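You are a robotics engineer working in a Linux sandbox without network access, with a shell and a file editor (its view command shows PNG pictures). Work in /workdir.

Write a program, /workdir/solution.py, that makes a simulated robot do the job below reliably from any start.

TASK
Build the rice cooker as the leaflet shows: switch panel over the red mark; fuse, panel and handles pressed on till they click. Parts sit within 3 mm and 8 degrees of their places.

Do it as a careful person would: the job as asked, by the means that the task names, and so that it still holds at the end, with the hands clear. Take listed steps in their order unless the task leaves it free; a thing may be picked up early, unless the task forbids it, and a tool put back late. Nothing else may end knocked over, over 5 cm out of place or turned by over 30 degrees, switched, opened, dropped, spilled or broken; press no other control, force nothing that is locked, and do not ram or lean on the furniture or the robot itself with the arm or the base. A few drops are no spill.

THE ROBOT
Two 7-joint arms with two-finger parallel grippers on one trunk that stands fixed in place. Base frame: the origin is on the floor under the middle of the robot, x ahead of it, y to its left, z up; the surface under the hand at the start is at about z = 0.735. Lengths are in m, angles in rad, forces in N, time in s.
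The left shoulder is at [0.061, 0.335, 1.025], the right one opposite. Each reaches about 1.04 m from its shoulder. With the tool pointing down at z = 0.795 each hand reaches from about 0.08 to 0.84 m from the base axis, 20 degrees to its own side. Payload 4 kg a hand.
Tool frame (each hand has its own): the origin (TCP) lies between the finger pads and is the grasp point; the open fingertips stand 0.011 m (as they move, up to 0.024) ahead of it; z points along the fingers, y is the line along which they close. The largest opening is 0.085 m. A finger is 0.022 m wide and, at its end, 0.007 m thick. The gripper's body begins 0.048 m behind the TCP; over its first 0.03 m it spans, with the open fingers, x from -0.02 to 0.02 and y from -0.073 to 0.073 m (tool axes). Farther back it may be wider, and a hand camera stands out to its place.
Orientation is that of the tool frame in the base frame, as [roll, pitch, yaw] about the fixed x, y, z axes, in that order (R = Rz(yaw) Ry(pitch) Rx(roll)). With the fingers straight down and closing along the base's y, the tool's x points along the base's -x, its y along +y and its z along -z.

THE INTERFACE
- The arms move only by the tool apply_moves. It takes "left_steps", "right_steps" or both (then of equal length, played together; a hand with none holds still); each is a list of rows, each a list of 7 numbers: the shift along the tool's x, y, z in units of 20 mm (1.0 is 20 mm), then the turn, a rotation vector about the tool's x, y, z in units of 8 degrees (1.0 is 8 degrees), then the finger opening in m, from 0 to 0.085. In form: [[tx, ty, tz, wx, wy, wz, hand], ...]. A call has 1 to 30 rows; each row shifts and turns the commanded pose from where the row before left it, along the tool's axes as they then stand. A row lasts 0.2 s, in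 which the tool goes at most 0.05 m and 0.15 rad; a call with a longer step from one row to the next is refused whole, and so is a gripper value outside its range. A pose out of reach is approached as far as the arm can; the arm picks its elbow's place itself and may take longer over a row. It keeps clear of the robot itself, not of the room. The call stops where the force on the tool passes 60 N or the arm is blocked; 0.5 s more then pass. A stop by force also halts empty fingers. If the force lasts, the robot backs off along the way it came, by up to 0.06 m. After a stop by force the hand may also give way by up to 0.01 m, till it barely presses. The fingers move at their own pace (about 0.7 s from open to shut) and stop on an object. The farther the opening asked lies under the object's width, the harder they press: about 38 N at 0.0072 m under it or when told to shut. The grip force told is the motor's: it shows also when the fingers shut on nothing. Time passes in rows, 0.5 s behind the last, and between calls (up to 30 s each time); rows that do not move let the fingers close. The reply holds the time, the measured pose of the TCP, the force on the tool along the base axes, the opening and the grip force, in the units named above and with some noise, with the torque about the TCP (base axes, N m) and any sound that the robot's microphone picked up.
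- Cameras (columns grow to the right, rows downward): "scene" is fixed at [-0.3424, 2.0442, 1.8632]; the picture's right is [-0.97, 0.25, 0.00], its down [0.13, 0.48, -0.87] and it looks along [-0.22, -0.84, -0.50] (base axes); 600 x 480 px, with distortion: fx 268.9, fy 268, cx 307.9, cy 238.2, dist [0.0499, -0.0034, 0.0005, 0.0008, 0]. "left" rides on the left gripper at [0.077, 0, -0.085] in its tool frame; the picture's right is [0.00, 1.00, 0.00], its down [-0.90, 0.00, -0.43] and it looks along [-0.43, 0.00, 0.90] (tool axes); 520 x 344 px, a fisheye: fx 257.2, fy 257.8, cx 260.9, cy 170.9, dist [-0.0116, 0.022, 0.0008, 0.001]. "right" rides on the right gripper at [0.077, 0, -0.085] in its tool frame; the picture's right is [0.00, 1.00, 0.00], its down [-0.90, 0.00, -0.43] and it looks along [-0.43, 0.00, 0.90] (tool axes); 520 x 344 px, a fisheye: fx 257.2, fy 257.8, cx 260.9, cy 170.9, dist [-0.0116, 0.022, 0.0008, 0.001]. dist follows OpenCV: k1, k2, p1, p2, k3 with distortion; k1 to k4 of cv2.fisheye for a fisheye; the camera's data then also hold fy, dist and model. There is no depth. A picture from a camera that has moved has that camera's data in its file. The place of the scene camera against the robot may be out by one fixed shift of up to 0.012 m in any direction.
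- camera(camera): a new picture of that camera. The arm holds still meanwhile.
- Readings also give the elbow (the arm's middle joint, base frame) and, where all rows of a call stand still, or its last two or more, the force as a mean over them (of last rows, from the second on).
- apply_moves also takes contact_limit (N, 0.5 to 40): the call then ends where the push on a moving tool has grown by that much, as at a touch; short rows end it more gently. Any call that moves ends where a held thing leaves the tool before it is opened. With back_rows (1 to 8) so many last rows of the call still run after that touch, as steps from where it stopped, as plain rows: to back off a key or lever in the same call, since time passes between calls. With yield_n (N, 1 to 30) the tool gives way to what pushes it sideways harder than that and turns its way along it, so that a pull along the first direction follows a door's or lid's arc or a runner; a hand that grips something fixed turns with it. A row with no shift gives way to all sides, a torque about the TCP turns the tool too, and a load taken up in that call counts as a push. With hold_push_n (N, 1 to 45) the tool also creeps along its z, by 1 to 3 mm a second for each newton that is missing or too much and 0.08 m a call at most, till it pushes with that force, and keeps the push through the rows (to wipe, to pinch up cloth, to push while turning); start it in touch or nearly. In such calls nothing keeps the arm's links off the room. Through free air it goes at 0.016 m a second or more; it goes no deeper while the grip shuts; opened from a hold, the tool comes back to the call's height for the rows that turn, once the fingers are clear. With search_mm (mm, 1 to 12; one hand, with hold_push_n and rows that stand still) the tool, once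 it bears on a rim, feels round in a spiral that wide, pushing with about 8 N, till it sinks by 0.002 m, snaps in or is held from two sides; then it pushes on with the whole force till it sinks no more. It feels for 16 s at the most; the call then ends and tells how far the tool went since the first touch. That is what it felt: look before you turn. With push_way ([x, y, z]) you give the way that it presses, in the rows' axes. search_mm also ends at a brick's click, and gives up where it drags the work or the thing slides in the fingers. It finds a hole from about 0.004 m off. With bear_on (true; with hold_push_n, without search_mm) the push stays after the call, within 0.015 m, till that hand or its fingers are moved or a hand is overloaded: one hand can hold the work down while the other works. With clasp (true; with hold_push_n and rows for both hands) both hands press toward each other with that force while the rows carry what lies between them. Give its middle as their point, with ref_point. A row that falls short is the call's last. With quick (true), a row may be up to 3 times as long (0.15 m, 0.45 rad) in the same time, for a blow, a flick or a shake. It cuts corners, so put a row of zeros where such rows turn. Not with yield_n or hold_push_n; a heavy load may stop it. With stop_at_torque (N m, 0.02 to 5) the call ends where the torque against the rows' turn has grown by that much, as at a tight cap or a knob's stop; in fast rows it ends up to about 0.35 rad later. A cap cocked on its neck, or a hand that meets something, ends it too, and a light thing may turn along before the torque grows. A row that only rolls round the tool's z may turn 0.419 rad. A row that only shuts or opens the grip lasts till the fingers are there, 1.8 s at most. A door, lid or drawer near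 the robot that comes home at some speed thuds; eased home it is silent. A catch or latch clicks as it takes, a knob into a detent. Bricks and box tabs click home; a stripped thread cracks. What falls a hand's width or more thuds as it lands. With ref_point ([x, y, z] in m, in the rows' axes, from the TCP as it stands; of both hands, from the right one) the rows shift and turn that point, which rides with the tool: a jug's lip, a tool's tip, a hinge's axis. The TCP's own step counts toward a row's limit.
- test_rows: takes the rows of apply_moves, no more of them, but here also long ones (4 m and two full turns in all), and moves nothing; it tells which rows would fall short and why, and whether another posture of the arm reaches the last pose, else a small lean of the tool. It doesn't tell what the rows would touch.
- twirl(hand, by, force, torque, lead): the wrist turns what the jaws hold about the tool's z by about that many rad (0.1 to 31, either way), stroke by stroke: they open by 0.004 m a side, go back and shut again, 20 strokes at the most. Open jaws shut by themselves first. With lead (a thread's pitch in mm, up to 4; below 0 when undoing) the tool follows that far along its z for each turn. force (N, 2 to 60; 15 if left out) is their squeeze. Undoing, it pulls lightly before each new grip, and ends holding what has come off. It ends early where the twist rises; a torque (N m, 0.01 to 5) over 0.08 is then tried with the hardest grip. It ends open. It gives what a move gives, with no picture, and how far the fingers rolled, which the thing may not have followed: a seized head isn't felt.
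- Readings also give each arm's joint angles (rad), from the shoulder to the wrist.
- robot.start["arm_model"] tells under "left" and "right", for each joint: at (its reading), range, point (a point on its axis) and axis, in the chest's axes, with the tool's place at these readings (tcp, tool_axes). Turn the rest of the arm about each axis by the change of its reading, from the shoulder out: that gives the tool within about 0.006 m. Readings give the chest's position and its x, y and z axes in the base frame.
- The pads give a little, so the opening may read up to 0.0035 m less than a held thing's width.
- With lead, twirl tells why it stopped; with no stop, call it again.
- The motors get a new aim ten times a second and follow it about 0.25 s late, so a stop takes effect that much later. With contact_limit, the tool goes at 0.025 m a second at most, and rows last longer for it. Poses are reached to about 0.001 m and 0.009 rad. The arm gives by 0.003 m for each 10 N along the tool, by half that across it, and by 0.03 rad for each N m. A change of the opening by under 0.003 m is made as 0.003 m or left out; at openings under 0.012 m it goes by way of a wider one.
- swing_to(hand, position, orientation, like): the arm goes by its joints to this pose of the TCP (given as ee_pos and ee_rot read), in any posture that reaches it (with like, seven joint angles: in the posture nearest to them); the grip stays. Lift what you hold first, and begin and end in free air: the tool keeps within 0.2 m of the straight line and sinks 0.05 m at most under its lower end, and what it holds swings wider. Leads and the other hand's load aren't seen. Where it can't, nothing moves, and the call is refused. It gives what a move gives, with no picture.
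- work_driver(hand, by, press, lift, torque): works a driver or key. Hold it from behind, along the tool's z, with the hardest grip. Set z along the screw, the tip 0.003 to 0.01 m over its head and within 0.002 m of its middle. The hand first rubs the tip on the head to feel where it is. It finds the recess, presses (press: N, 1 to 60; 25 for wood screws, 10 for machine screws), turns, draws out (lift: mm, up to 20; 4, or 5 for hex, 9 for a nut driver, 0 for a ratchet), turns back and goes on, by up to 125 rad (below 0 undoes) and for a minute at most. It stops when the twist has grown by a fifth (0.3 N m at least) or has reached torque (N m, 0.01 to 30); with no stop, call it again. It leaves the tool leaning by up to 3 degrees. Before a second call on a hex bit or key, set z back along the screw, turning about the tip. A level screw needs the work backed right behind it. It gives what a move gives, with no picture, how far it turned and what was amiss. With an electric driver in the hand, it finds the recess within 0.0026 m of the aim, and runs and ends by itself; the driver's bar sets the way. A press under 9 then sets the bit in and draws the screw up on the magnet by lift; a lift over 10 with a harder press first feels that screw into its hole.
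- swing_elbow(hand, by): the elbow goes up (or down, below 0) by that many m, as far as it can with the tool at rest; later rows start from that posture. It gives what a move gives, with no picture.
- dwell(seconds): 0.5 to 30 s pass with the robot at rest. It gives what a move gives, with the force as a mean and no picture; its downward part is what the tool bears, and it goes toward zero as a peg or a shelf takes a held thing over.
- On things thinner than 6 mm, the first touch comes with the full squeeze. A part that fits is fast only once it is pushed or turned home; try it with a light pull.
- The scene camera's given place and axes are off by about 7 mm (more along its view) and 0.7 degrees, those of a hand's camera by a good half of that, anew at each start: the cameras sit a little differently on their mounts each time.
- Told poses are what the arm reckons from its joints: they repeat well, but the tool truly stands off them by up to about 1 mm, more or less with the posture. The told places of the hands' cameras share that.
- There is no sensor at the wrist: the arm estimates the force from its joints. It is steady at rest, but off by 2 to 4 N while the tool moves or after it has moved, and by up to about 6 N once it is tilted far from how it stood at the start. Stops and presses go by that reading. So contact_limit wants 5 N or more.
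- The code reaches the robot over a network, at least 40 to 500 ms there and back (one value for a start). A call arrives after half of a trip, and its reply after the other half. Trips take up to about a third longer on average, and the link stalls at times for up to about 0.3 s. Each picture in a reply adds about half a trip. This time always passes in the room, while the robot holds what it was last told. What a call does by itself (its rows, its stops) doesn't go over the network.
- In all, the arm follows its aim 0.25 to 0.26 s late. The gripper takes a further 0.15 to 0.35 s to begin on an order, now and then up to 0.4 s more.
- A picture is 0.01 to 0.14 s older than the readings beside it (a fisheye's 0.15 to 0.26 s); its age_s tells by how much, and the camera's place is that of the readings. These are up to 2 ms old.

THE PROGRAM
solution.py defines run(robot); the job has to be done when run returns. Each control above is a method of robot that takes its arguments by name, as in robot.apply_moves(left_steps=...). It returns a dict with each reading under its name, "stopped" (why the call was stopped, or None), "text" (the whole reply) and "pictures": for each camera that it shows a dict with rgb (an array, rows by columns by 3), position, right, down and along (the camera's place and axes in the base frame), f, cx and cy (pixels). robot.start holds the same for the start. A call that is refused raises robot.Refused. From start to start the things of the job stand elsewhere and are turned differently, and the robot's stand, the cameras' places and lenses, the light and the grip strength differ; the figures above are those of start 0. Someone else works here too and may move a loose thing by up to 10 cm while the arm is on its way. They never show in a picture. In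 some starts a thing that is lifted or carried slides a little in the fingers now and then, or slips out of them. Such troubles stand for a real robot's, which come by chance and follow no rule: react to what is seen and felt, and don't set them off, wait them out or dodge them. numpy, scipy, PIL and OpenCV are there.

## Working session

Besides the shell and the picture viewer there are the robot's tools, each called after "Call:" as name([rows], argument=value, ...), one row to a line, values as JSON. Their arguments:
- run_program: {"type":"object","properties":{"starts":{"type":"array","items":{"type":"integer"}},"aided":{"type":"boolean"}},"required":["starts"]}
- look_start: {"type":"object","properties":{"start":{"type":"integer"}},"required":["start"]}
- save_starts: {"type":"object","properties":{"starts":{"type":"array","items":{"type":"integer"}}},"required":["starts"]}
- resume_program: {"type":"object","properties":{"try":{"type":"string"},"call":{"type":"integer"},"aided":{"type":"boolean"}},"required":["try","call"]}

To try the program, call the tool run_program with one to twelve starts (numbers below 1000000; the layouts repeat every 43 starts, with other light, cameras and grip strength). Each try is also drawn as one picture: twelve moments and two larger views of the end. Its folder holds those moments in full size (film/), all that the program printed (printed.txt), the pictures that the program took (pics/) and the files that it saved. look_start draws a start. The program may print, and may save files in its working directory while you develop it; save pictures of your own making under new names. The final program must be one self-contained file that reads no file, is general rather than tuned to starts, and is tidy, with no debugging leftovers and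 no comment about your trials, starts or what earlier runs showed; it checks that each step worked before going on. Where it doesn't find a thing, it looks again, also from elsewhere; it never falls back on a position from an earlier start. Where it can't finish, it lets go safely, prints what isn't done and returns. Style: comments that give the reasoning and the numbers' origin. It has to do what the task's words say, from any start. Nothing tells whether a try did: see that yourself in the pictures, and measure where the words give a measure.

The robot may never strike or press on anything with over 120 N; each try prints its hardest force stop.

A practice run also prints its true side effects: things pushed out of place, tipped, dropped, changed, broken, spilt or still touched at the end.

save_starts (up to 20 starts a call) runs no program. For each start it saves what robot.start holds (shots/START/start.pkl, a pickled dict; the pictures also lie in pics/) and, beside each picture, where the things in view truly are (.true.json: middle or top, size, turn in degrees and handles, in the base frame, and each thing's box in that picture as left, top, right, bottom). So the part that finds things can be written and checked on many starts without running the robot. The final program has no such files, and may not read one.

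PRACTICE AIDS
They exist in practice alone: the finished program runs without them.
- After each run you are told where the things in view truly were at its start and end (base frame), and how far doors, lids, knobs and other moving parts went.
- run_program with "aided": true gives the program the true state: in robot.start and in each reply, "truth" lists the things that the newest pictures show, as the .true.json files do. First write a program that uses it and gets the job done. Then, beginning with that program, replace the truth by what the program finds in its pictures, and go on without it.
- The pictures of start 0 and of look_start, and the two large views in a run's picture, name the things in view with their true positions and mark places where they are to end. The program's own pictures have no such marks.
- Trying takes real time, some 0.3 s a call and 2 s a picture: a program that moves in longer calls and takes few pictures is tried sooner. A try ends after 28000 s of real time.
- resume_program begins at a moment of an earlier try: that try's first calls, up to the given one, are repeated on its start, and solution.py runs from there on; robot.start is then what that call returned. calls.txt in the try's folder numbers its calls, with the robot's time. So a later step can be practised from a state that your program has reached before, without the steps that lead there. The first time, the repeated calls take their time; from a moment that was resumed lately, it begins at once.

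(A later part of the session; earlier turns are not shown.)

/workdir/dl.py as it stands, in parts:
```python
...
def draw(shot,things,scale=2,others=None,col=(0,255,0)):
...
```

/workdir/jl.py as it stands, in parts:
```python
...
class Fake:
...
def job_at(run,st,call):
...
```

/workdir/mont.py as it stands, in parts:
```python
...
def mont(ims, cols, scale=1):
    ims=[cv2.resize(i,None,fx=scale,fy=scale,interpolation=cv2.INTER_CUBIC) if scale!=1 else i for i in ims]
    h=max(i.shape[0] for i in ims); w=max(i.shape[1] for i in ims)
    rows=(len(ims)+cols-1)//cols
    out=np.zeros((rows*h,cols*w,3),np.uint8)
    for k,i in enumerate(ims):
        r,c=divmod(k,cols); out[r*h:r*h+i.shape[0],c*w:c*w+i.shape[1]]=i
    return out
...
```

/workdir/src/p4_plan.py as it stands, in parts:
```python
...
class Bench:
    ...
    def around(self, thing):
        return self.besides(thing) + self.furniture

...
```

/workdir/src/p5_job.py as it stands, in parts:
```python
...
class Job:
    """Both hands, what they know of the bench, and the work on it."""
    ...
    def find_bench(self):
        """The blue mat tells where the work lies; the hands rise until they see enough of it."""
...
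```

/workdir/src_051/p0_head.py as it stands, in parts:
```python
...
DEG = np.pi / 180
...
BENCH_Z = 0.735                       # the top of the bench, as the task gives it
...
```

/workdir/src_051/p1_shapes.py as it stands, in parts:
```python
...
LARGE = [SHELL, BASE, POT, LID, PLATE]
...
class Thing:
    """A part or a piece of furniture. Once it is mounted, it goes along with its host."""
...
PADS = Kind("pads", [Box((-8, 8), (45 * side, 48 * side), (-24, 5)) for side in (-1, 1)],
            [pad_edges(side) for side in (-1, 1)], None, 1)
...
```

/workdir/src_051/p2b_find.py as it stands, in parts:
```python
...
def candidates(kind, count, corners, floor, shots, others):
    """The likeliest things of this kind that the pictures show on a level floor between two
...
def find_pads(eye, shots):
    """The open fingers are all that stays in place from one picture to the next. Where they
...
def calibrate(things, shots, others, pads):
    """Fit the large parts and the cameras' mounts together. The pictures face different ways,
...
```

```bash
cd /workdir && sed -n 99,135p runs/052_start331/dev.txt | cut -c1-170; sed -n 168,204p runs/052_start331/dev.txt | cut -c1-170; cat see.py; grep -n "^PLATE" -B6 -A14 src/p1_shapes.py; cat src/p2b_find.py | sed -n 120,254p
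```

```text
[237] t=475 sensor spring SEAT right w16 [ 597. -227.  741.] h90 l0 -> [630. -86. 751.] h93 l0
  check  (3)
  [246] loose spring 0.78/49 d[0.5 2.1 0. ] r[0. 0. 0.] | t-e [-1.2  0.2  0. ] tilt 0
  [251] load spring 0.67/45 d[ 0.  -0.2 -0. ] r[ 0.  0. -0.] | t-e [ 0.3  1.3 -0.3] tilt 0
  [256] load spring 0.53/45 d[-0.  -0.3  0. ] r[-0.  0.  0.] | t-e [0.1 2.  0.6] tilt 0
  [256] host base 0.55/481 d[ 2.5 -0.1  0. ] r[ 0.   0.  -0.4] | t-e [-2.5 -0.6  0. ] tilt 0
  lower 1.2 True
  [262] host base 0.57/612 d[-0.4  0.   0. ] r[0.  0.  0.5] | t-e [-2.2 -0.6  0. ] tilt 0
  [262] seat spring 0.55/49 d[-0.3  0.2  0. ] r[0. 0. 0.] | t-e [-0.8 -0.8  0. ] tilt 0
[263] t=526 heating plate SEAT right w52 [368.  79. 744.] h98 l0 -> [632. -86. 755.] h78 l0
  check  (1)
  [270] loose plate 0.76/179 d[2.2 1.1 0. ] r[ 0.  0. -0.] | t-e [-2.3 -0.6  0.5] tilt 0
  [275] load plate 0.86/119 d[-0.7  0.2 -1.1] r[ 0.3 -0.4 -0.8] | t-e [0.3 2.  1.3] tilt 0
  [280] load plate 0.89/121 d[ 0.3 -0.2  0.1] r[-0.4  0.1  0.1] | t-e [0.1 2.  2. ] tilt 0
  [280] host base 0.73/115 d[-0.  -0.7  0. ] r[ 0.   0.  -0.3] | t-e [-2.1  0.1  0. ] tilt 0
  lower 3.1 True
  [286] host base 0.61/218 d[ 0.  -0.1  0. ] r[0.  0.  0.1] | t-e [-2.2  0.2  0. ] tilt 0
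  [286] seat plate 0.55/182 d[0.9 0.3 0. ] r[ 0.   0.  -0.3] | t-e [-2.   0.9 -0.2] tilt 0
  check plate 0.57/176 (2)
  [293] host base 0.65/275 d[0.1 0.1 0. ] r[0. 0. 0.] | t-e [-2.2  0.1  0. ] tilt 0
  [293] seat plate 0.55/175 d[-0.4  0.1  0. ] r[ 0.   0.  -0.3] | t-e [-0.8  1.  -0.2] tilt 0
[293] t=570 heating plate SEAT right w52 [632. -87. 764.] h93 l0 -> [632. -87. 755.] h93 l0
  check  (4)
  [300] loose plate 0.60/182 d[1.1 0.4 0. ] r[ 0.   0.  -0.8] | t-e [-1.9  0.5 -0.2] tilt 0
  [305] load plate 0.85/120 d[-0.5  0.  -1.9] r[ 0.3 -0.1 -1.8] | t-e [-0.   1.5  2.1] tilt 0
  [310] load plate 0.82/120 d[ 0. -0. -0.] r[-0.  -0.  -0.3] | t-e [-0.4  1.1  1.5] tilt 0
  [310] host base 0.75/117 d[0.2 0.2 0. ] r[0.  0.  0.1] | t-e [-2.4  0.9  0. ] tilt 0
  lower 2.7 True
  [316] host base 0.57/219 d[-0.2  0.7  0. ] r[0.  0.  0.4] | t-e [-2.2  0.2  0. ] tilt 0
  [316] seat plate 0.53/182 d[0.6 0.2 0. ] r[ 0.   0.  -0.7] | t-e [-1.8 -0.  -0.2] tilt 0
  check plate 0.58/173 (2)
  [323] host base 0.70/276 d[ 0.3 -0.4  0. ] r[ 0.   0.  -0.3] | t-e [-2.5  0.6  0. ] tilt 0
  [323] seat plate 0.55/173 d[0.1 0.  0. ] r[ 0.   0.  -0.7] | t-e [-1.6  0.6 -0.2] tilt 0
[323] t=612 heating plate SEAT right w52 [633. -87. 764.] h93 l0 -> [632. -87. 755.] h93 l0
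  check  (3)
  [330] loose plate 0.60/181 d[-0.3  0.8  0. ] r[0.  0.  0.9] | t-e [-1.3 -0.3 -0.2] tilt 0
  [335] load plate 0.86/120 d[ 0.1 -0.  -2. ] r[ 0.4  0.1 -0.3] | t-e [-0.3  1.1  1.7] tilt 0
[413] t=737 heating plate SEAT right w52 [632. -86. 764.] h93 l0 -> [632. -86. 755.] h94 l0
  check  (4)
  [420] loose plate 0.53/182 d[1.1 0.4 0. ] r[ 0.   0.  -0.8] | t-e [-2.9 -0.3 -0.2] tilt 0
    [424] apply_moves stopped in row 8 (right hand): the held thing left the tool; the commanded pose is now the measured one {'open': (0.0851, 0.044)}
the heating plate has slipped out of the fingers; looking again
   still shell [   0.81 1600.  ]
  [447] still base 0.35/3428 d[-0.9  0.5  0. ] r[ 0.   0.  -4.3] | t-e [-1.3  0.5  0. ] tilt 0
   still inner pot [  0.63 723.  ]
   still lid [  0.9 563. ]
   still switch panel [  0.84 539.  ]
   still side handle [  0.87 510.  ]
   still pot sensor [  0.91 426.  ]
   still side handle [  0.66 453.  ]
  search heating plate [(0.68, 631, -86, 764, 0), (0.68, 631, -86, 764, 0), (0.25, 627, -112, 764, 0)]
  found heating plate 0.68 [631. -86. 764.] [0. 0. 1.]
  check plate 0.55/177 (2)
  [454] host base 0.61/278 d[ 1.1 -0.2  0. ] r[ 0.   0.  -0.1] | t-e [-2.4  0.8  0. ] tilt 0
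  [454] seat plate 0.50/174 d[-0.  -0.7  0. ] r[0.  0.  5.1] | t-e [-1.4  0.4 -0.2] tilt 0
[454] t=838 heating plate SEAT right w52 [632. -86. 764.] h95 l0 -> [632. -86. 755.] h90 l0
  check  (4)
  [461] loose plate 0.51/181 d[1.3 0.3 0. ] r[ 0.   0.  -0.8] | t-e [-2.7  0.1 -0.2] tilt 0
  [466] load plate 0.84/121 d[-0.5 -0.  -1.8] r[ 0.2  0.1 -1.4] | t-e [-0.9  1.9  1.3] tilt 0
    [468] apply_moves stopped in row 1 (right hand): the held thing left the tool; the commanded pose is now the measured one {'open': (0.0851, 0.0437)}
the heating plate has slipped out of the fingers; looking again
   still shell [   0.81 1016.  ]
  [490] still base 0.30/3245 d[-0.3  0.1  0. ] r[0.  0.  0.3] | t-e [-1.  -0.4  0. ] tilt 0
   still inner pot [  0.6 628. ]
   still lid [  0.92 616.  ]
   still switch panel [  0.75 531.  ]
   still side handle [  0.77 456.  ]
   still pot sensor [  0.84 401.  ]
   still side handle [  0.74 474.  ]
  search heating plate [(0.63, 630, -85, 764, 0), (0.63, 630, -85, 764, 0)]
  found heating plate 0.63 [630. -85. 764.] [0. 0. 1.]
  check plate 0.58/176 (2)
  [498] host base 0.67/273 d[ 0.8 -0.1  0. ] r[0. 0. 0.] | t-e [-1.8 -0.3  0. ] tilt 0
  [498] seat plate 0.57/175 d[-1.3  0.8  0. ] r[0.  0.  4.5] | t-e [-0.5 -0.  -0.2] tilt 0
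from dl import *
import sys,functools
@functools.cache
def get(run,st): return load(run,st),notes(run,st)
def scene(run,st,call,tag=None):
    (L,shots),N=get(run,st)
    n=[n for n in N if n[0]==call and (tag is None or n[1]==tag)][-1]
    s=shot_at(shots,call);s.eye=Eye();s.eye.error=n[5];s.eye.gain=n[7]
    return s,Thing(KINDS[n[2]],n[3]),[Thing(KINDS[a],p) for a,p in n[6]],n
def view(s,th,others,size=420,dots=True,gamma=.8):
    e=s.edges_of(th,others)
    allp=s.project(carry(th.pose,th.kind.skin));allp=np.clip(allp,0,[520,344])
    c=(allp.min(0)+allp.max(0))/2;half=max(28,(allp.max(0)-allp.min(0)).max()/2*1.15+6);scale=size/2/half
    M=np.array([[scale,0,size/2-scale*c[0]],[0,scale,size/2-scale*c[1]]])
    im=cv2.warpAffine((255*(s.rgb[...,::-1]/255)**gamma).astype(np.uint8),M,(size,size),flags=cv2.INTER_CUBIC)
    if len(e) and dots:
        px,nm=s.outline(th.pose,e);off,stg=snap(s.tones(th.kind),px,nm,e[:,6],1.5)
        for p,o,g in zip(px,off,stg):
            col=(0,255,0) if abs(o)<.8 and g>FAINT else (0,0,255) if g<=FAINT else (255,0,255)
            cv2.circle(im,tuple(np.round((M@[*p,1])*16).astype(int)),20,col,-1,cv2.LINE_AA,4)
    return im
if __name__=='__main__':
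    ims=[]
    for a in sys.argv[1:]:
        run,st,call,*tag=a.split(':')
        s,th,others,n=scene(int(run),int(st),int(call),*tag)
        im=view(s,th,others);cv2.putText(im,f"{a} {n[8][0]:.2f}",(4,14),0,.5,(0,255,255));ims.append(im)
    cv2.imwrite('v/a.png',mont(ims,4))
235-ON_EDGE = ON_END @ turn(5.6 * DEG * Z)        # the switch arm on the rim of its hub and the tip of its bar
236-SPRING_TUBE = Tube(8, (0, 12), 6)
237-SPRING = Kind("sensor spring", [SPRING_TUBE], [circle(8.05, z, polarity=1) for z in (1, 11.3)],
238-              "gold", ROUND, across(16), bite=9, flanked=[SPRING_TUBE], flips=True, rests=[ON_SIDE])
239-PIN_TOP = Kind("middle pin's top", [Tube(3.6, (9, 10))], [circle(3.6, 10, polarity=1)], "pale", ROUND)
240-# A flat pad, 22 mm wide, meets the plate's bore 8.3 mm from its middle.
241:PLATE = Kind(
242-    "heating plate", [Tube(60, (11, 19), 13.8), *[Tube(3, (0, 11), at=pin) for pin in PIN_CIRCLE]],
243-    [circle(60.2, 19.3), circle(60, 11), circle(13.8, 18.3), *[circle(4.2, 19, pin) for pin in PIN_CIRCLE]],
244-    "pale", 3, on_wall(8.3, 60), bite=9, spare=8)
245-SENSOR_TUBE = Tube(12.4, (0, 16))
246-DOT = Mark(Z, patch((-6, 6), (-6, 6), [16]), patch((-1, 1), (-1, 1), [16]), GREEN, 0.3, 7 * MM)
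247-DOT_AREA = patch(range(-4, 5, 2), range(-4, 5, 2), [16])
248-SENSOR = Kind("pot sensor", [SENSOR_TUBE], [SENSOR_TUBE.edges(), circle(3.8, 16, polarity=-1)], "pale",
249-              ROUND, across(24.8), bite=9, flanked=[SENSOR_TUBE], rests=[ON_SIDE], marks=[DOT])
250-SHELL_TUBE = Tube(81, (0, 100), 77)
251-LEDGES = [Box((-20.5, 20.5), (-100, -80), (0, FRONT_LEDGE)),
252-          *[Box((80 * s, 102 * s), (-15.3, 15.3), (SIDE_LEDGE - 4, SIDE_LEDGE)) for s in (-1, 1)]]
253-BLADES = [Box((-10, 10), (-FRONT_BLADE - 2, -FRONT_BLADE + 2), (FRONT_LEDGE, 20.6)),
254-          *[Box((x - 2.2, x + 2.2), (-10, 10), (SIDE_LEDGE, 78.6)) for x in (-SIDE_BLADE, SIDE_BLADE)]]
255-SHELL = Kind(
    circular = kind in LARGE or (kind.round and upright)
    headings = [0] if circular else np.arange(0, (2 if kind is LEVER else 1) * np.pi, 3 * MM / kind.reach)
    half, scores = int(kind.reach / area.cell) + 2, []
    for heading in headings:
        axes = turn(heading * Z)
        column, row = np.round(points[chosen] @ axes[:2].T / area.cell).astype(int).T + half
        doubled = 2 * np.arctan2(*(tangents[chosen] @ axes[1::-1].T).T) + np.pi
        stencil = np.zeros((2 * half + 1, 2 * half + 1, 2), np.float32)
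        np.add.at(stencil, (row, column), np.c_[np.cos(doubled), np.sin(doubled)] / len(row))
        scores.append(sum(cv2.filter2D(field[..., i], -1, stencil[..., i], borderType=cv2.BORDER_CONSTANT)
                          for i in range(2)))
    score, best = np.max(scores, axis=0), np.argmax(scores, axis=0)
    peaks = np.argwhere((score == cv2.dilate(score, np.ones((11, 11)))) & (score > 0.12))
    return [(score[peak], resting(kind, *area.places[peak], headings[best[peak]], rest, floor))
            for peak in map(tuple, peaks)]


def collide(thing, other):
    """Whether two parts would take up the same room. Large ones do not stand in one another."""
    if thing.kind in LARGE and other.kind in LARGE:
        return np.linalg.norm((thing.middle - other.middle)[:2]) < 0.1
    return other.kind in COUNTS and any(b.distance(carry(a.pose, a.kind.core)).min() < -MM
                                        for a, b in ((thing, other), (other, thing)))


def candidates(kind, count, corners, floor, shots, others):
    """The likeliest things of this kind that the pictures show on a level floor between two
    corners, clear of the others: so many for each way that it can rest."""
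    area = Area(*corners, (2.5 if kind in LARGE else 1.5) * MM)
    masks = [shot.open_view(others if floor == BENCH_Z else []) for shot in shots]
    for rest in kind.rests:
        places = likely_places(kind, rest, area, floor, shots, masks)
        things = (Thing(kind, pose) for _, pose in sorted(places, key=lambda place: -place[0])[:60])
        yield from itertools.islice((thing for thing in things if has_colour(thing, shots, others)
                                     and not any(collide(thing, other) for other in others)), count)


def nearest(shots, thing, count):
    """The pictures that show the thing best."""
    points = carry(thing.pose, thing.kind.core)
    return sorted(shots, key=lambda shot: -shot.shows(points, []).mean()
                  / np.linalg.norm(shot.place - thing.middle) ** 2)[:count]


def find_heading(thing, shots, others):
    if not thing.kind.round:
        sweep(thing, nearest(shots, thing, 4), others,
              {5: np.arange(0, 2 * np.pi / thing.kind.folds, 3 * DEG)}, thing.pose[:3, :3])


def fit_found(thing, shots, others, dropped):
    """Fit a candidate, and return the share of its edges that show. A dropped one may have come
    to lean on something; the smallest parts are too stubby for that."""
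    shots = nearest(shots, thing, 5)
    if thing.kind in LARGE:
        find_heading(thing, shots, others)
    level, level_pose = settle(thing, shots, others, 5 * MM, 12 * DEG), thing.pose
    if dropped and thing.kind.reach > 20 * MM:
        reaches = [reach for reach in (16, 12, 8, 6, 4, 3, 2) if reach < thing.kind.reach / (3 * MM)]
        refine([thing], shots, others, [thing.kind.reach / 4] * 3 + [20 * DEG] * 3, reaches=reaches)
        if thing.kind in LARGE:
            find_heading(thing, shots, others)
        aslant = refine([thing], shots, others, [3 * MM] * 3 + [5 * DEG] * 3)
        # So free a fit finds some edges anywhere, so it has to be far better, and above the bench.
        if (aslant.share > max(level.share, CERTAIN) + 0.1 and aslant.count > PLENTY
                and carry(thing.pose, thing.kind.skin)[:, 2].min() > BENCH_Z - 3 * MM):
            return aslant.share
    thing.pose = level_pose
    return level.share * min(level.count / (2.5 * PLENTY), 1)     # one picture alone may deceive


ON_BENCH = np.array([4 * MM, 4 * MM, 0, 0, 0, 5 * DEG])       # the doubt of a candidate's pose


def find_pads(eye, shots):
    """The open fingers are all that stays in place from one picture to the next. Where they
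    show tells roughly how the camera is shifted. Returns the picture of them alone."""
    own = [shot for shot in shots if shot.eye is eye]
    blend = np.mean([shot.rgb for shot in own], axis=0)
    shot = Shot({**own[0].picture, "rgb": blend}, eye, np.eye(4), None)
    pads, axes = Thing(PADS, shot.tool), MOUNT[:3, :3]
    across, along = np.arange(-12, 12.1, 0.75) * MM, np.arange(-16, 17, 2) * MM
    sweep(pads, [shot], [], {0: across, 1: across, 2: along}, axes)
    eye.error = eye.error + np.r_[(shot.tool - pads.pose)[:3, 3] @ axes, 0, 0, 0]
    return shot


def calibrate(things, shots, others, pads):
    """Fit the large parts and the cameras' mounts together. The pictures face different ways,
    so a mount's error cannot hide in the parts' places; the pads tell its shift from its turn."""
    for reaches in ((5, 4, 3), (3, 2, 1.5, 1.5)):
        for thing in things:
            find_heading(thing, shots, [other for other in things + others if other is not thing])
        refine(things, shots, others, ON_BENCH, reaches=reaches, pads=pads)


def mark_pixels(mark, pose, shot, others):
    """How many pixels the mark takes up in the picture; 0 if it is hidden or nearly edge-on."""
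    points = carry(pose, np.vstack([mark.light, mark.dark]))
    toward = shot.place - points.mean(0)
    facing = unit(toward) @ pose[:3, :3] @ mark.normal
    if facing < 0.4 or not shot.shows(points, others).all():
        return 0
    return facing * mark.size * shot.focal[0] / np.linalg.norm(toward)


def mark_contrast(mark, pose, shot):
    def level(points, percentile):
        return np.array([np.percentile(shot.colour_at(carry(pose, points + shift * Y))[:, mark.channel],
                                       percentile) + 4 for shift in mark.shifts])

    return np.log(level(mark.light, 50 + mark.spread) / level(mark.dark, 50 - mark.spread)).max()


def read_faces(thing, sightings, others):
    """A block's outline is the same after a half turn about any axis. Of these poses the thing
    takes the one that its marks bear out best. Returns its lead over the next different one.
    Each sighting is a picture and the middle of the block as that picture shows it."""
    kind, ranked = thing.kind, []
    for axis in (0 * X, X, Y, Z):
        turned = thing.pose @ nudged(np.eye(4), np.r_[0, 0, 0, np.pi * axis], np.eye(3), kind.middle)
        score = 0
        for mark, (shot, middle) in itertools.product(kind.marks, sightings):
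            pose = frame(middle - thing.middle) @ turned
            pixels = mark_pixels(mark, pose, shot, others)
            if pixels > 2:
                contrast = mark_contrast(mark, pose, shot)
                print("    mark", axis, mark.normal, round(pixels, 1), round(contrast, 2))  #dev
                # A mark counts in full from 4 pixels on: for the pose if it shows, else against it.
                score += min(pixels - 2, 2) * np.clip(2 * contrast / mark.contrast - 2, -1, 1)
        ranked.append((score, turned))
    ranked.sort(key=lambda entry: -entry[0])
    best, thing.pose = ranked[0]
    return best - next(score for score, pose in ranked
                       if min(apart(pose, thing.pose @ alike)[1] for alike in kind.alike) > 1)
```

```bash
cd /workdir && sed -n 1,66p runs/052_start331/dev.txt | cut -c1-150; python see.py 52:331:286:host 52:331:286:seat 52:331:293:seat 52:331:270 52:331:262:host 52:331:106:host 52:331:275 52:331:246; cat src/p2_vision.py
```

```text
  limber [ 1.08  0.3   0.76  1.64 -0.22  1.29 -1.85]
   still shell [   0.82 1783.  ]
   still base [   0.88 1731.  ]
   still inner pot [  0.62 867.  ]
   still lid [  0.84 685.  ]
   still heating plate [  0.94 845.  ]
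   still shell [   0.81 1723.  ]
   still base [   0.85 1756.  ]
   still inner pot [  0.63 967.  ]
   still lid [  0.9 685. ]
   still heating plate [  0.91 993.  ]
   still switch panel [  0.74 509.  ]
   still thermal fuse [  0.73 360.  ]
   still switch arm [  0.75 435.  ]
   still side handle [  0.72 474.  ]
   still pot sensor [  0.94 424.  ]
   still sensor spring [  0.77 250.  ]
   still ceramic post [  0.88 323.  ]
   still ceramic post [  0.77 322.  ]
   still ceramic post [  0.62 322.  ]
  search side handle [(0.71, 699, -219, 743, 0), (0.46, 699, -220, 746, 90), (0.35, 429, 56, 746, 90), (0.34, 428, -173, 746, 90)]
  found side handle 0.71 [ 699. -219.  743.] [0. 0. 1.]
[45] t=116 ceramic post SEAT right w15 [ 759. -200.  746.] h30 l7 -> [671. -86. 743.] h32 l7
  check  (4)
  [52] loose post 0.75/64 d[1.8 2.  0. ] r[0. 0. 0.] | t-e [-2.7  0.3  0. ] tilt 0
  [57] load post 0.50/60 d[-0.   0.2 -0. ] r[ 0.  0. -0.] | t-e [ 2.1  1.  -0.2] tilt 0
  [62] load post 0.38/61 d[ 0.   0.3 -0. ] r[-0. -0.  0.] | t-e [ 2.4  1.3 -0.6] tilt 0
  [62] host base 0.49/259 d[2.7 2.1 0. ] r[ 0.   0.  -0.2] | t-e [-3.5 -2.   0. ] tilt 0
  lower 7.9 True
  [68] load post 0.47/51 d[-0.   0.5 -0. ] r[-0.  0. -0.] | t-e [ 3.4  0.7 -0.7] tilt 0
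  [68] host base 0.50/253 d[0.3 0.2 0. ] r[0.  0.  0.2] | t-e [-3.8 -2.2  0. ] tilt 0
  slide 0
  lower 7.6 True
  lower 8.3 True
  lower 0.5 False
  trial [ 0.  -0.9]
  [81] host base 0.58/277 d[0.1 0.4 0. ] r[0.  0.  0.2] | t-e [-3.9 -1.6  0. ] tilt 0
  [81] seat post 0.81/64 d[ 0.3 -1.3  0. ] r[0. 0. 0.] | t-e [-3.1 -0.3  0. ] tilt 0
[82] t=195 ceramic post SEAT left w15 [477.  26. 746.] h-90 l0 -> [609. -50. 743.] h-87 l0
  check  (3)
  [90] loose post 1.00/63 d[0.  0.2 0. ] r[0. 0. 0.] | t-e [ 0.  -0.6  0. ] tilt 0
  [95] load post 0.67/45 d[0.  0.1 0. ] r[-0. -0.  0.] | t-e [ 0.2 -0.3  0.1] tilt 0
  [100] load post 0.67/46 d[-0.   0.1 -0. ] r[ 0. -0.  0.] | t-e [-0.7  0.3  0.2] tilt 0
  [100] host base 0.84/128 d[-3.  -2.1  0. ] r[0.  0.  0.1] | t-e [-0.9  0.5  0. ] tilt 0
  lower 0.7 False
  [107] host base 0.88/267 d[-0.2  0.1  0. ] r[ 0.  0. -0.] | t-e [-0.7  0.3  0. ] tilt 0
  [107] seat post 1.00/63 d[-0.3  0.4  0. ] r[0. 0. 0.] | t-e [ 0.3 -0.3  0. ] tilt 0
[107] t=237 ceramic post SEAT right w15 [405. -96. 746.] h90 l0 -> [ 609. -125.  743.] h93 l0
  check  (4)
  [116] loose post 0.95/63 d[1.4 0.5 0. ] r[0. 0. 0.] | t-e [-1.8 -0.1  0. ] tilt 0
  [121] load post 0.74/58 d[-0.  -0.3  0. ] r[ 0. -0. -0.] | t-e [ 1.   2.1 -0.4] tilt 0
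  [126] load post 0.67/58 d[ 0.  -0.1  0. ] r[-0. -0. -0.] | t-e [0.1 1.6 0.6] tilt 0
  [126] host base 0.66/197 d[2.9 0.6 0. ] r[ 0.   0.  -0.1] | t-e [-3.6 -0.3  0. ] tilt 0
  lower 8.8 True
  [132] load post 0.62/58 d[ 0.  -0.1 -0. ] r[-0. -0. -0.] | t-e [-0.2  1.4  0.4] tilt 0
  [132] host base 0.63/198 d[0.2 0.  0. ] r[0.  0.  0.1] | t-e [-2.8 -0.3  0. ] tilt 0
  slide 0
  lower 1.7 False
  trial [0. 0.]
  [139] host base 0.58/361 d[-0.2  0.8  0. ] r[0.  0.  0.9] | t-e [-2.6 -1.1  0. ] tilt 0
  [139] seat post 0.90/63 d[-0.3 -0.2  0. ] r[0. 0. 0.] | t-e [-1.6 -0.3  0. ] tilt 0
  check  (5)
  [147] loose fuse 0.77/60 d[ 0.4 -2.8  0. ] r[-0.  -0.  -2.3] | t-e [-1.1  3.   0. ] tilt 90
    mark [1. 0. 0.] [0. 0. 1.] 3.1 0.36
    mark [0. 1. 0.] [0. 0. 1.] 3.1 0.36
  faces True z agree 1.0 y agree 1.0

# ---------------------------------------------------------------- pictures

def sample(image, pixels, mode=cv2.INTER_LINEAR):
    return cv2.remap(image, pixels.astype(np.float32), None, mode, borderMode=cv2.BORDER_REPLICATE)


class Eye:
    """What is learnt about one hand's camera: how it really sits, and its colour cast."""

    def __init__(self):
        self.error = np.zeros(6)      # shift and turn, in the camera's own axes
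        self.gain = np.ones(3)


class Shot:
    """One fisheye picture of a hand camera. Its place is reckoned from the pose of the tool, not
    taken as told, so that what is seen and where the hand goes share the arm's errors."""

    def __init__(self, picture, eye, tool, opening):
        self.picture, self.eye, self.tool = picture, eye, tool
        self.rgb, self.lens = picture["rgb"], picture["dist"]
        self.focal = np.array([picture["f"], picture["fy"]])
        self.centre = np.array([picture["cx"], picture["cy"]])
        self.screens = [] if opening is None else hand_screens(opening)

    @property
    def pose(self):
        return self.tool @ MOUNT @ frame(self.eye.error[:3], turn(self.eye.error[3:]))

    @property
    def place(self):
        return self.pose[:3, 3]

    @cached_property
    def _light(self):
        """The square root evens out the contrast of edges in light and in shadow."""
        return cv2.GaussianBlur(np.sqrt(self.rgb.astype(np.float32) / 255 + 0.01), (0, 0), 0.6)

    @cached_property
    def _yellow(self):
        """The spring's coils glitter all over; only its hue shows where it ends."""
        _, green, blue = cv2.split(cv2.GaussianBlur(np.float32(self.rgb * self.eye.gain + 10), (0, 0), 0.6))
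        return np.dstack([0.3 * np.clip(np.log(green / blue), 0.05, 0.6)] * 3)

    def tones(self, kind):
        """The picture in which to look for the edges of this kind of part."""
        return self._yellow if kind.colour == "gold" else self._light

    def _stretch(self, angle):
        return 1 + sum(k * angle ** (2 * i + 2) for i, k in enumerate(self.lens))

    def project(self, points):
        local = carry(inverse(self.pose), points)
        off_axis = np.hypot(local[..., 0], local[..., 1]) + 1e-12
        angle = np.minimum(np.arctan2(off_axis, local[..., 2]), 1.6)
        scale = angle * self._stretch(angle) / off_axis
        return self.centre + self.focal * local[..., :2] * scale[..., None]

    def rays(self, pixels):
        flat = (pixels - self.centre) / self.focal
        angle = stretched = np.linalg.norm(flat, axis=-1)
        for _ in range(4):
            angle = stretched / self._stretch(angle)
        local = np.concatenate([unit(flat) * np.sin(angle)[..., None], np.cos(angle)[..., None]], -1)
        return local @ self.pose[:3, :3].T

    def covers(self, pixels):
        """The picture's corners are black from 1.05 focal lengths on."""
        size = np.array(self.rgb.shape[1::-1])
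        return (np.all((pixels > 4) & (pixels < size - 5), axis=-1)
                & (np.linalg.norm((pixels - self.centre) / self.focal, axis=-1) < 1.02))

    def free_run(self, rays, things):
        """How far the rays go before they meet the hand or one of the things."""
        eye, local = carry(inverse(self.tool), self.place), rays @ self.tool[:3, :3]
        return np.min([box.hit(eye, local) for box in self.screens]
                      + [thing.hit(self.place, rays) for thing in things], axis=0)

    def open_view(self, things):
        """A mask of the picture: 1 where neither the hand nor one of the things is in the way."""
        shape = self.rgb.shape[1::-1]
        grid = np.stack(np.meshgrid(*[np.arange(1.5, size, 4) for size in shape]), -1)
        pixels = grid.reshape(-1, 2)
        free = self.covers(pixels) & np.isinf(self.free_run(self.rays(pixels), things))
        return cv2.resize(free.reshape(grid.shape[:2]).astype(np.float32), shape)

    def shows(self, points, things):
        length = np.linalg.norm(points - self.place, axis=1)
        return (self.covers(self.project(points))
                & (self.free_run(unit(points - self.place), things) > length - 0.5 * MM))

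    def edges_of(self, thing, others):
        """The thing's edge samples that should be in sight, in its own frame."""
        kind, eye = thing.kind, carry(inverse(thing.pose), self.place)
        edges = np.vstack([kind.edges, *(tube.flanks(eye) for tube in kind.flanked),
                           *(kind.sole if thing.pose[2, 2] < 0.7 else [])])
        return edges[self.shows(carry(thing.pose, edges[:, :3]), [thing, *others])]

    def outline(self, pose, edges):
        """Pixels of the edge samples, and their normals (inward) in the picture."""
        pixels = self.project(carry(pose, edges[:, :3]))
        along = unit(self.project(carry(pose, edges[:, :3] + 0.1 * MM * edges[:, 3:6])) - pixels)
        return pixels, np.c_[along[:, 1], -along[:, 0]]

    def colour_at(self, points):
        return sample(self.rgb, self.project(points)[None])[0] * self.eye.gain


# ---------------------------------------------------------------- fitting a part's pose to its edges

FAINT = 0.025       # a step in tone over one pixel that stands clear of the cameras' grain

# The task gives about 4 mm, more along the view, and 0.4 degrees for a hand camera's mount.
MOUNT_DOUBT = np.r_[3 * MM, 3 * MM, 5 * MM, [0.4 * DEG] * 3]

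Fit = namedtuple("Fit", "share count")    # the share of the visible edge samples that were found
CONVINCING, CERTAIN = 0.4, 0.6            # a bare mat shows 0.1, a part in full light 0.8
PLENTY = 50                               # fewer samples than this may fit by chance
CLOSE = (5, 4, 3, 2, 1.5)                 # search widths in pixels for a close picture


def edge_strength(steps, polarity):
    """The strength of steps in tone (last axis: colours), nil where they go the wrong way."""
    wrong = polarity * steps.sum(-1) < 0
    return np.where(wrong, 0, np.linalg.norm(steps, axis=-1))


def snap(tones, pixels, normals, polarity, reach):
    """The strongest edge within reach of each pixel along its normal: offset and strength."""
    offsets = np.arange(-reach - 0.75, reach + 0.76, 0.25)
    path = pixels[:, None] + offsets[:, None] * normals[:, None]
    sideways = 0.7 * normals[:, None, ::-1] * (1, -1)
    profile = sum(sample(tones, path + k * sideways, cv2.INTER_CUBIC) for k in (-1, 0, 1)) / 3
    strength = edge_strength(profile[:, 4:] - profile[:, :-4], polarity[:, None])
    before, at, after = strength[:, :-2], strength[:, 1:-1], strength[:, 2:]
    offsets = offsets[3:-3]
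    # Only true peaks count, and of two alike the nearer one.
    rank = np.where((at >= before) & (at > after), at, 0) * np.exp(-0.5 * (offsets / reach) ** 2)
    best = np.arange(len(pixels)), rank.argmax(1)
    bend = before[best] - 2 * at[best] + after[best] - 1e-9
    shift = np.clip(0.5 * (before[best] - after[best]) / bend, -1, 1)
    return offsets[best[1]] + 0.25 * shift, np.where(rank[best] > 0, at[best], 0)


def with_riders(things, others):
    """The things and what is mounted on them, each with all that may hide it. The edges of
    what is mounted on a thing count as its own."""
    return [(thing, [other for other in things + others if other is not thing])
            for thing in things + [other for other in others if other.host in things]]


def sweep(thing, shots, others, spans, axes=np.eye(3), pivot=None):
    """Move the thing to the best of a grid of poses. spans: {degree of freedom: values}."""
    start, pivot = thing.pose, thing.middle if pivot is None else pivot
    steps = np.zeros((np.prod([len(values) for values in spans.values()]), 6))
    steps[:, list(spans)] = list(itertools.product(*spans.values()))
    score = np.zeros(len(steps))
    turns, group = np.unique(steps[:, 3:], axis=0, return_inverse=True)
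    for shot in shots:
        smooth = cv2.GaussianBlur(shot.tones(thing.kind), (0, 0), 0.7)
        slopes = [cv2.Sobel(smooth, -1, 1 - i, i, scale=1 / 8) for i in range(2)]
        for index, (part, screens) in itertools.product(range(len(turns)), with_riders([thing], others)):
            thing.pose = nudged(start, np.r_[0, 0, 0, turns[index]], axes, pivot)
            edges, members = shot.edges_of(part, screens), group.ravel() == index
            if len(edges):
                _, normals = shot.outline(part.pose, edges)
                shifts = steps[members, :3] @ axes.T
                pixels = shot.project(carry(part.pose, edges[:, :3]) + shifts[:, None])
                slope = sum(sample(slopes[i], pixels) * normals[:, i, None] for i in range(2))
                strength = edge_strength(slope, edges[:, 6])
                # A blank surface scores about 0.25, and so must an edge that is out of sight.
                score[members] += (strength / (strength + FAINT) - 0.25).sum(1)
    thing.pose = nudged(start, steps[score.argmax()], axes, pivot)


def refine(things, shots, others, doubt, axes=np.eye(3), reaches=(3, 2, 1.5, 1.5), pads=()):
    """Least-squares fit of the things' poses to the edges near their outlines.

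    doubt: how far off each of the six degrees of freedom (in these axes) may be; 0 holds it.
    pads: pictures of the open fingers; the mounts of these cameras are then fitted as well."""
    pairs = [(shot, thing, screens) for shot in shots for thing, screens in with_riders(things, others)]
    pairs += [(shot, Thing(PADS, shot.tool), []) for shot in pads]
    eyes = [shot.eye for shot in pads]
    starts, errors = [(thing.pose, thing.middle) for thing in things], [eye.error for eye in eyes]
    scale = np.array([doubt] * len(things) + [MOUNT_DOUBT] * len(eyes), float)
    free = np.nonzero(scale)

    def adopt(values):
        steps = np.zeros(scale.shape)
        steps[free] = values * scale[free]
        for thing, (start, pivot), step in zip(things, starts, steps):
            thing.pose = nudged(start, step, axes, pivot)
        for eye, error, step in zip(eyes, errors, steps[len(things):]):
            eye.error = error + step

    def misses():
        return np.concatenate([((shot.project(carry(thing.pose, points)) - found) * normals).sum(1)
                               for shot, thing, points, found, normals in matches])

    values = np.zeros(len(free[0]))
    for reach in reaches:
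        matches, strengths, worths = [], [], []
        for shot, thing, screens in pairs:
            edges = shot.edges_of(thing, screens)
            if len(edges):
                pixels, normals = shot.outline(thing.pose, edges)
                offset, strength = snap(shot.tones(thing.kind), pixels, normals, edges[:, 6], reach)
                matches.append((shot, thing, edges[:, :3], pixels + offset[:, None] * normals, normals))
                strengths.append(strength)
                # The pads alone are free of the arm's error of up to 1 mm, which a whole picture shares.
                worths.append(np.full(len(edges), 100 if thing.kind is PADS else 1))
        if not matches:
            return Fit(0, 0)
        strength, miss, slopes = np.concatenate(strengths), misses(), []
        for probe in np.eye(len(values)) * 1e-3:
            adopt(values + probe)
            slopes.append((misses() - miss) / 1e-3)
        slopes, change = np.reshape(slopes, (len(values), len(miss))).T, np.zeros(len(values))
        for _ in range(5):
            # Neighbouring samples err together, so each counts as good to one pixel only.
            weight = np.concatenate(worths) * strength ** 2 / (strength ** 2 + (2 * FAINT) ** 2)
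            weight = weight / (1 + ((miss + slopes @ change) / (reach / 3)) ** 2)
            change = -np.linalg.solve(slopes.T * weight @ slopes + np.eye(len(values)),
                                      slopes.T @ (weight * miss) + values)
        values = values + change
        adopt(values)
    return Fit(np.mean((np.abs(misses()) < 1.1) & (strength > FAINT)), len(strength))


def settle(thing, shots, others, shift=6 * MM, swing=6 * DEG):
    """Fit a thing that rests on something level and is within shift and swing of its pose."""
    kind = thing.kind
    upright_round = kind.round and abs(thing.pose[2, 2]) > 0.9
    slides = np.linspace(-shift, shift, 2 * int(np.ceil(shift / (1.2 * MM))) + 1)
    swings = np.linspace(-swing, swing, 2 * int(np.ceil(swing * kind.reach / (2.5 * MM))) + 1)
    sweep(thing, shots, others, {0: slides, 1: slides, 5: [0] if upright_round else swings})
    return refine([thing], shots, others, (3 * MM, 3 * MM, 0, 0, 0, 0 if upright_round else 5 * DEG))


def refit(thing, shots, others, doubt, spans, axes=np.eye(3), pivot=None):
    """Fit a thing from its pose, and in case it has slid, from the best of a grid of poses
    (see sweep). That second fit counts only if it is clearly the better one."""
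    start = thing.pose
    near, near_pose = refine([thing], shots, others, doubt, axes, CLOSE), thing.pose
    thing.pose = start
    sweep(thing, shots, others, spans, axes, pivot)
    wide = refine([thing], shots, others, doubt, axes, CLOSE)
    # Two standard errors of a share are one over the root of the count at the most.
    if wide.count > PLENTY and wide.share > max(near.share + wide.count ** -0.5, CERTAIN):
        return wide
    thing.pose = near_pose
    return nearTraceback (most recent call last):
  File "/workdir/see.py", line 26, in <module>
    s,th,others,n=scene(int(run),int(st),int(call),*tag)
                  ~~~~~^^^^^^^^^^^^^^^^^^^^^^^^^^^^^^^^^
  File "/workdir/see.py", line 7, in scene
    n=[n for n in N if n[0]==call and (tag is None or n[1]==tag)][-1]
      ~~~~~~~~~~~~~~~~~~~~~~~~~~~~~~~~~~~~~~~~~~~~~~~~~~~~~~~~~~~^^^^
IndexError: list index out of range
```

View /workdir/v/a.png

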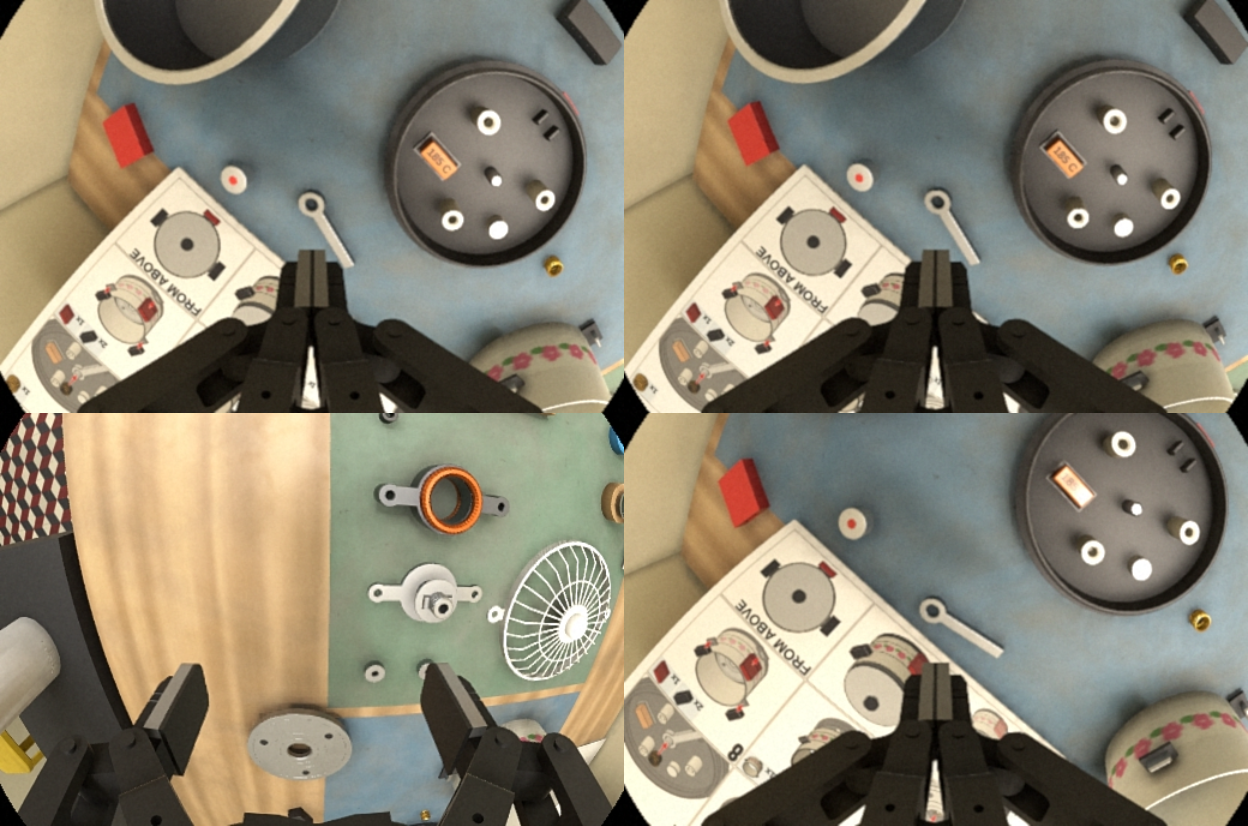

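```bash
cd /workdir && cat > t107.py <<'E'
from jl import *
import sys
job,L,shots=job_at(52,331,45)
for h in job.hands: print(h.side,np.round(h.eye.error[:3]*1000,1),np.round(h.eye.error[3:]/DEG,2))
print([(s.call,s.side) for s in shots[:24]])
# replay
job=Job(Fake(L[0][2])); job.find_bench(); B=job.bench
first=[s for s in shots if s.call<=25][:10]
for s in shots: s.eye=job.left.eye if s.side=='left' else job.right.eye
print([(s.call,s.side) for s in first])
pads=[find_pads(h.eye,first) for h in job.hands]
for h in job.hands: print('pads',h.side,np.round(h.eye.error[:3]*1000,1))
for kind in LARGE: B.things+=candidates(kind,1,B.corners,BENCH_Z,first,job.around(None))
print([(t.kind.name,np.round(t.middle*1000).tolist()) for t in B.things])
calibrate(B.things,first,B.furniture,pads)
for h in job.hands: print('cal',h.side,np.round(h.eye.error[:3]*1000,1),np.round(h.eye.error[3:]/DEG,2))
ims=[draw(p,[Thing(PADS,p.tool)],2)[300:,200:840] for p in pads]
cv2.imwrite('v/a.png',mont(ims,2))
for k in range(4):
    calibrate(B.things,first,B.furniture,pads)
    for h in job.hands: print('cal',h.side,np.round(h.eye.error[:3]*1000,1),np.round(h.eye.error[3:]/DEG,2))
E
python t107.py; grep -n "^PADS" -B8 -A8 src/p1_shapes.py
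```

```text
left [-0.4  4.4 -5.6] [-0.01 -0.    0.27]
right [-4.1 -2.8 10.3] [-0.23  0.53 -0.15]
[(0, 'left'), (0, 'right'), (5, 'right'), (11, 'right'), (13, 'right'), (15, 'right'), (19, 'left'), (21, 'left'), (24, 'left'), (26, 'left'), (29, 'right'), (31, 'right'), (33, 'right'), (35, 'right'), (38, 'left'), (40, 'left'), (42, 'left'), (45, 'left'), (48, 'right'), (52, 'right'), (57, 'right'), (62, 'right'), (68, 'right'), (81, 'right')]
[(0, 'left'), (0, 'right'), (5, 'right'), (11, 'right'), (13, 'right'), (15, 'right'), (19, 'left'), (21, 'left'), (24, 'left')]
pads left [-0.8  4.5 -6. ]
pads right [-3.  -2.3 10. ]
[('shell', [688.0, 158.0, 785.0]), ('base', [630.0, -87.0, 748.0]), ('inner pot', [690.0, -385.0, 780.0]), ('lid', [470.0, -375.0, 756.0]), ('heating plate', [368.0, 78.0, 744.0])]
cal left [-0.4  4.4 -5.6] [-0.03  0.01  0.29]
cal right [-4.1 -2.8 10.3] [-0.22  0.53 -0.14]
cal left [-0.4  4.4 -5.6] [-0.03  0.01  0.29]
cal right [-4.1 -2.8 10.3] [-0.22  0.53 -0.14]
cal left [-0.4  4.4 -5.6] [-0.03  0.01  0.29]
cal right [-4.1 -2.8 10.3] [-0.22  0.53 -0.14]
cal left [-0.4  4.4 -5.6] [-0.03  0.01  0.29]
cal right [-4.1 -2.8 10.3] [-0.22  0.53 -0.14]
cal left [-0.4  4.4 -5.6] [-0.03  0.01  0.29]
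cal right [-4.1 -2.8 10.3] [-0.22  0.53 -0.14]
364-    return np.vstack([line((-10.6, 42.6 * side, -24), (-10.6, 42.6 * side, 6), side),
365-                      line((-8, 42.6 * side, 9.9), (8, 42.6 * side, 9.9), side),
366-                      line((11, 44 * side, -26), (11, 44 * side, 6), -side),
367-                      line((11, 49.2 * side, -26), (11, 49.2 * side, -3), side),
368-                      line((11, 44 * side, 6.5), (11, 49 * side, 6.5), side),
369-                      line((11, 44 * side, -27.2), (11, 49 * side, -27.2), side)])
370-
371-
372:PADS = Kind("pads", [Box((-8, 8), (45 * side, 48 * side), (-24, 5)) for side in (-1, 1)],
373-            [pad_edges(side) for side in (-1, 1)], None, 1)
374-
375-
376-@cache
377-def hand_balls(opening):
378-    """Balls (x, y, z, radius) that cover the hand, measured in pictures of one hand by the other.
379-    The fingers are bare points; all the rest is made some 4 mm too large."""
380-    half, tip = opening / 2 / MM, tip_ahead(opening) / MM
```

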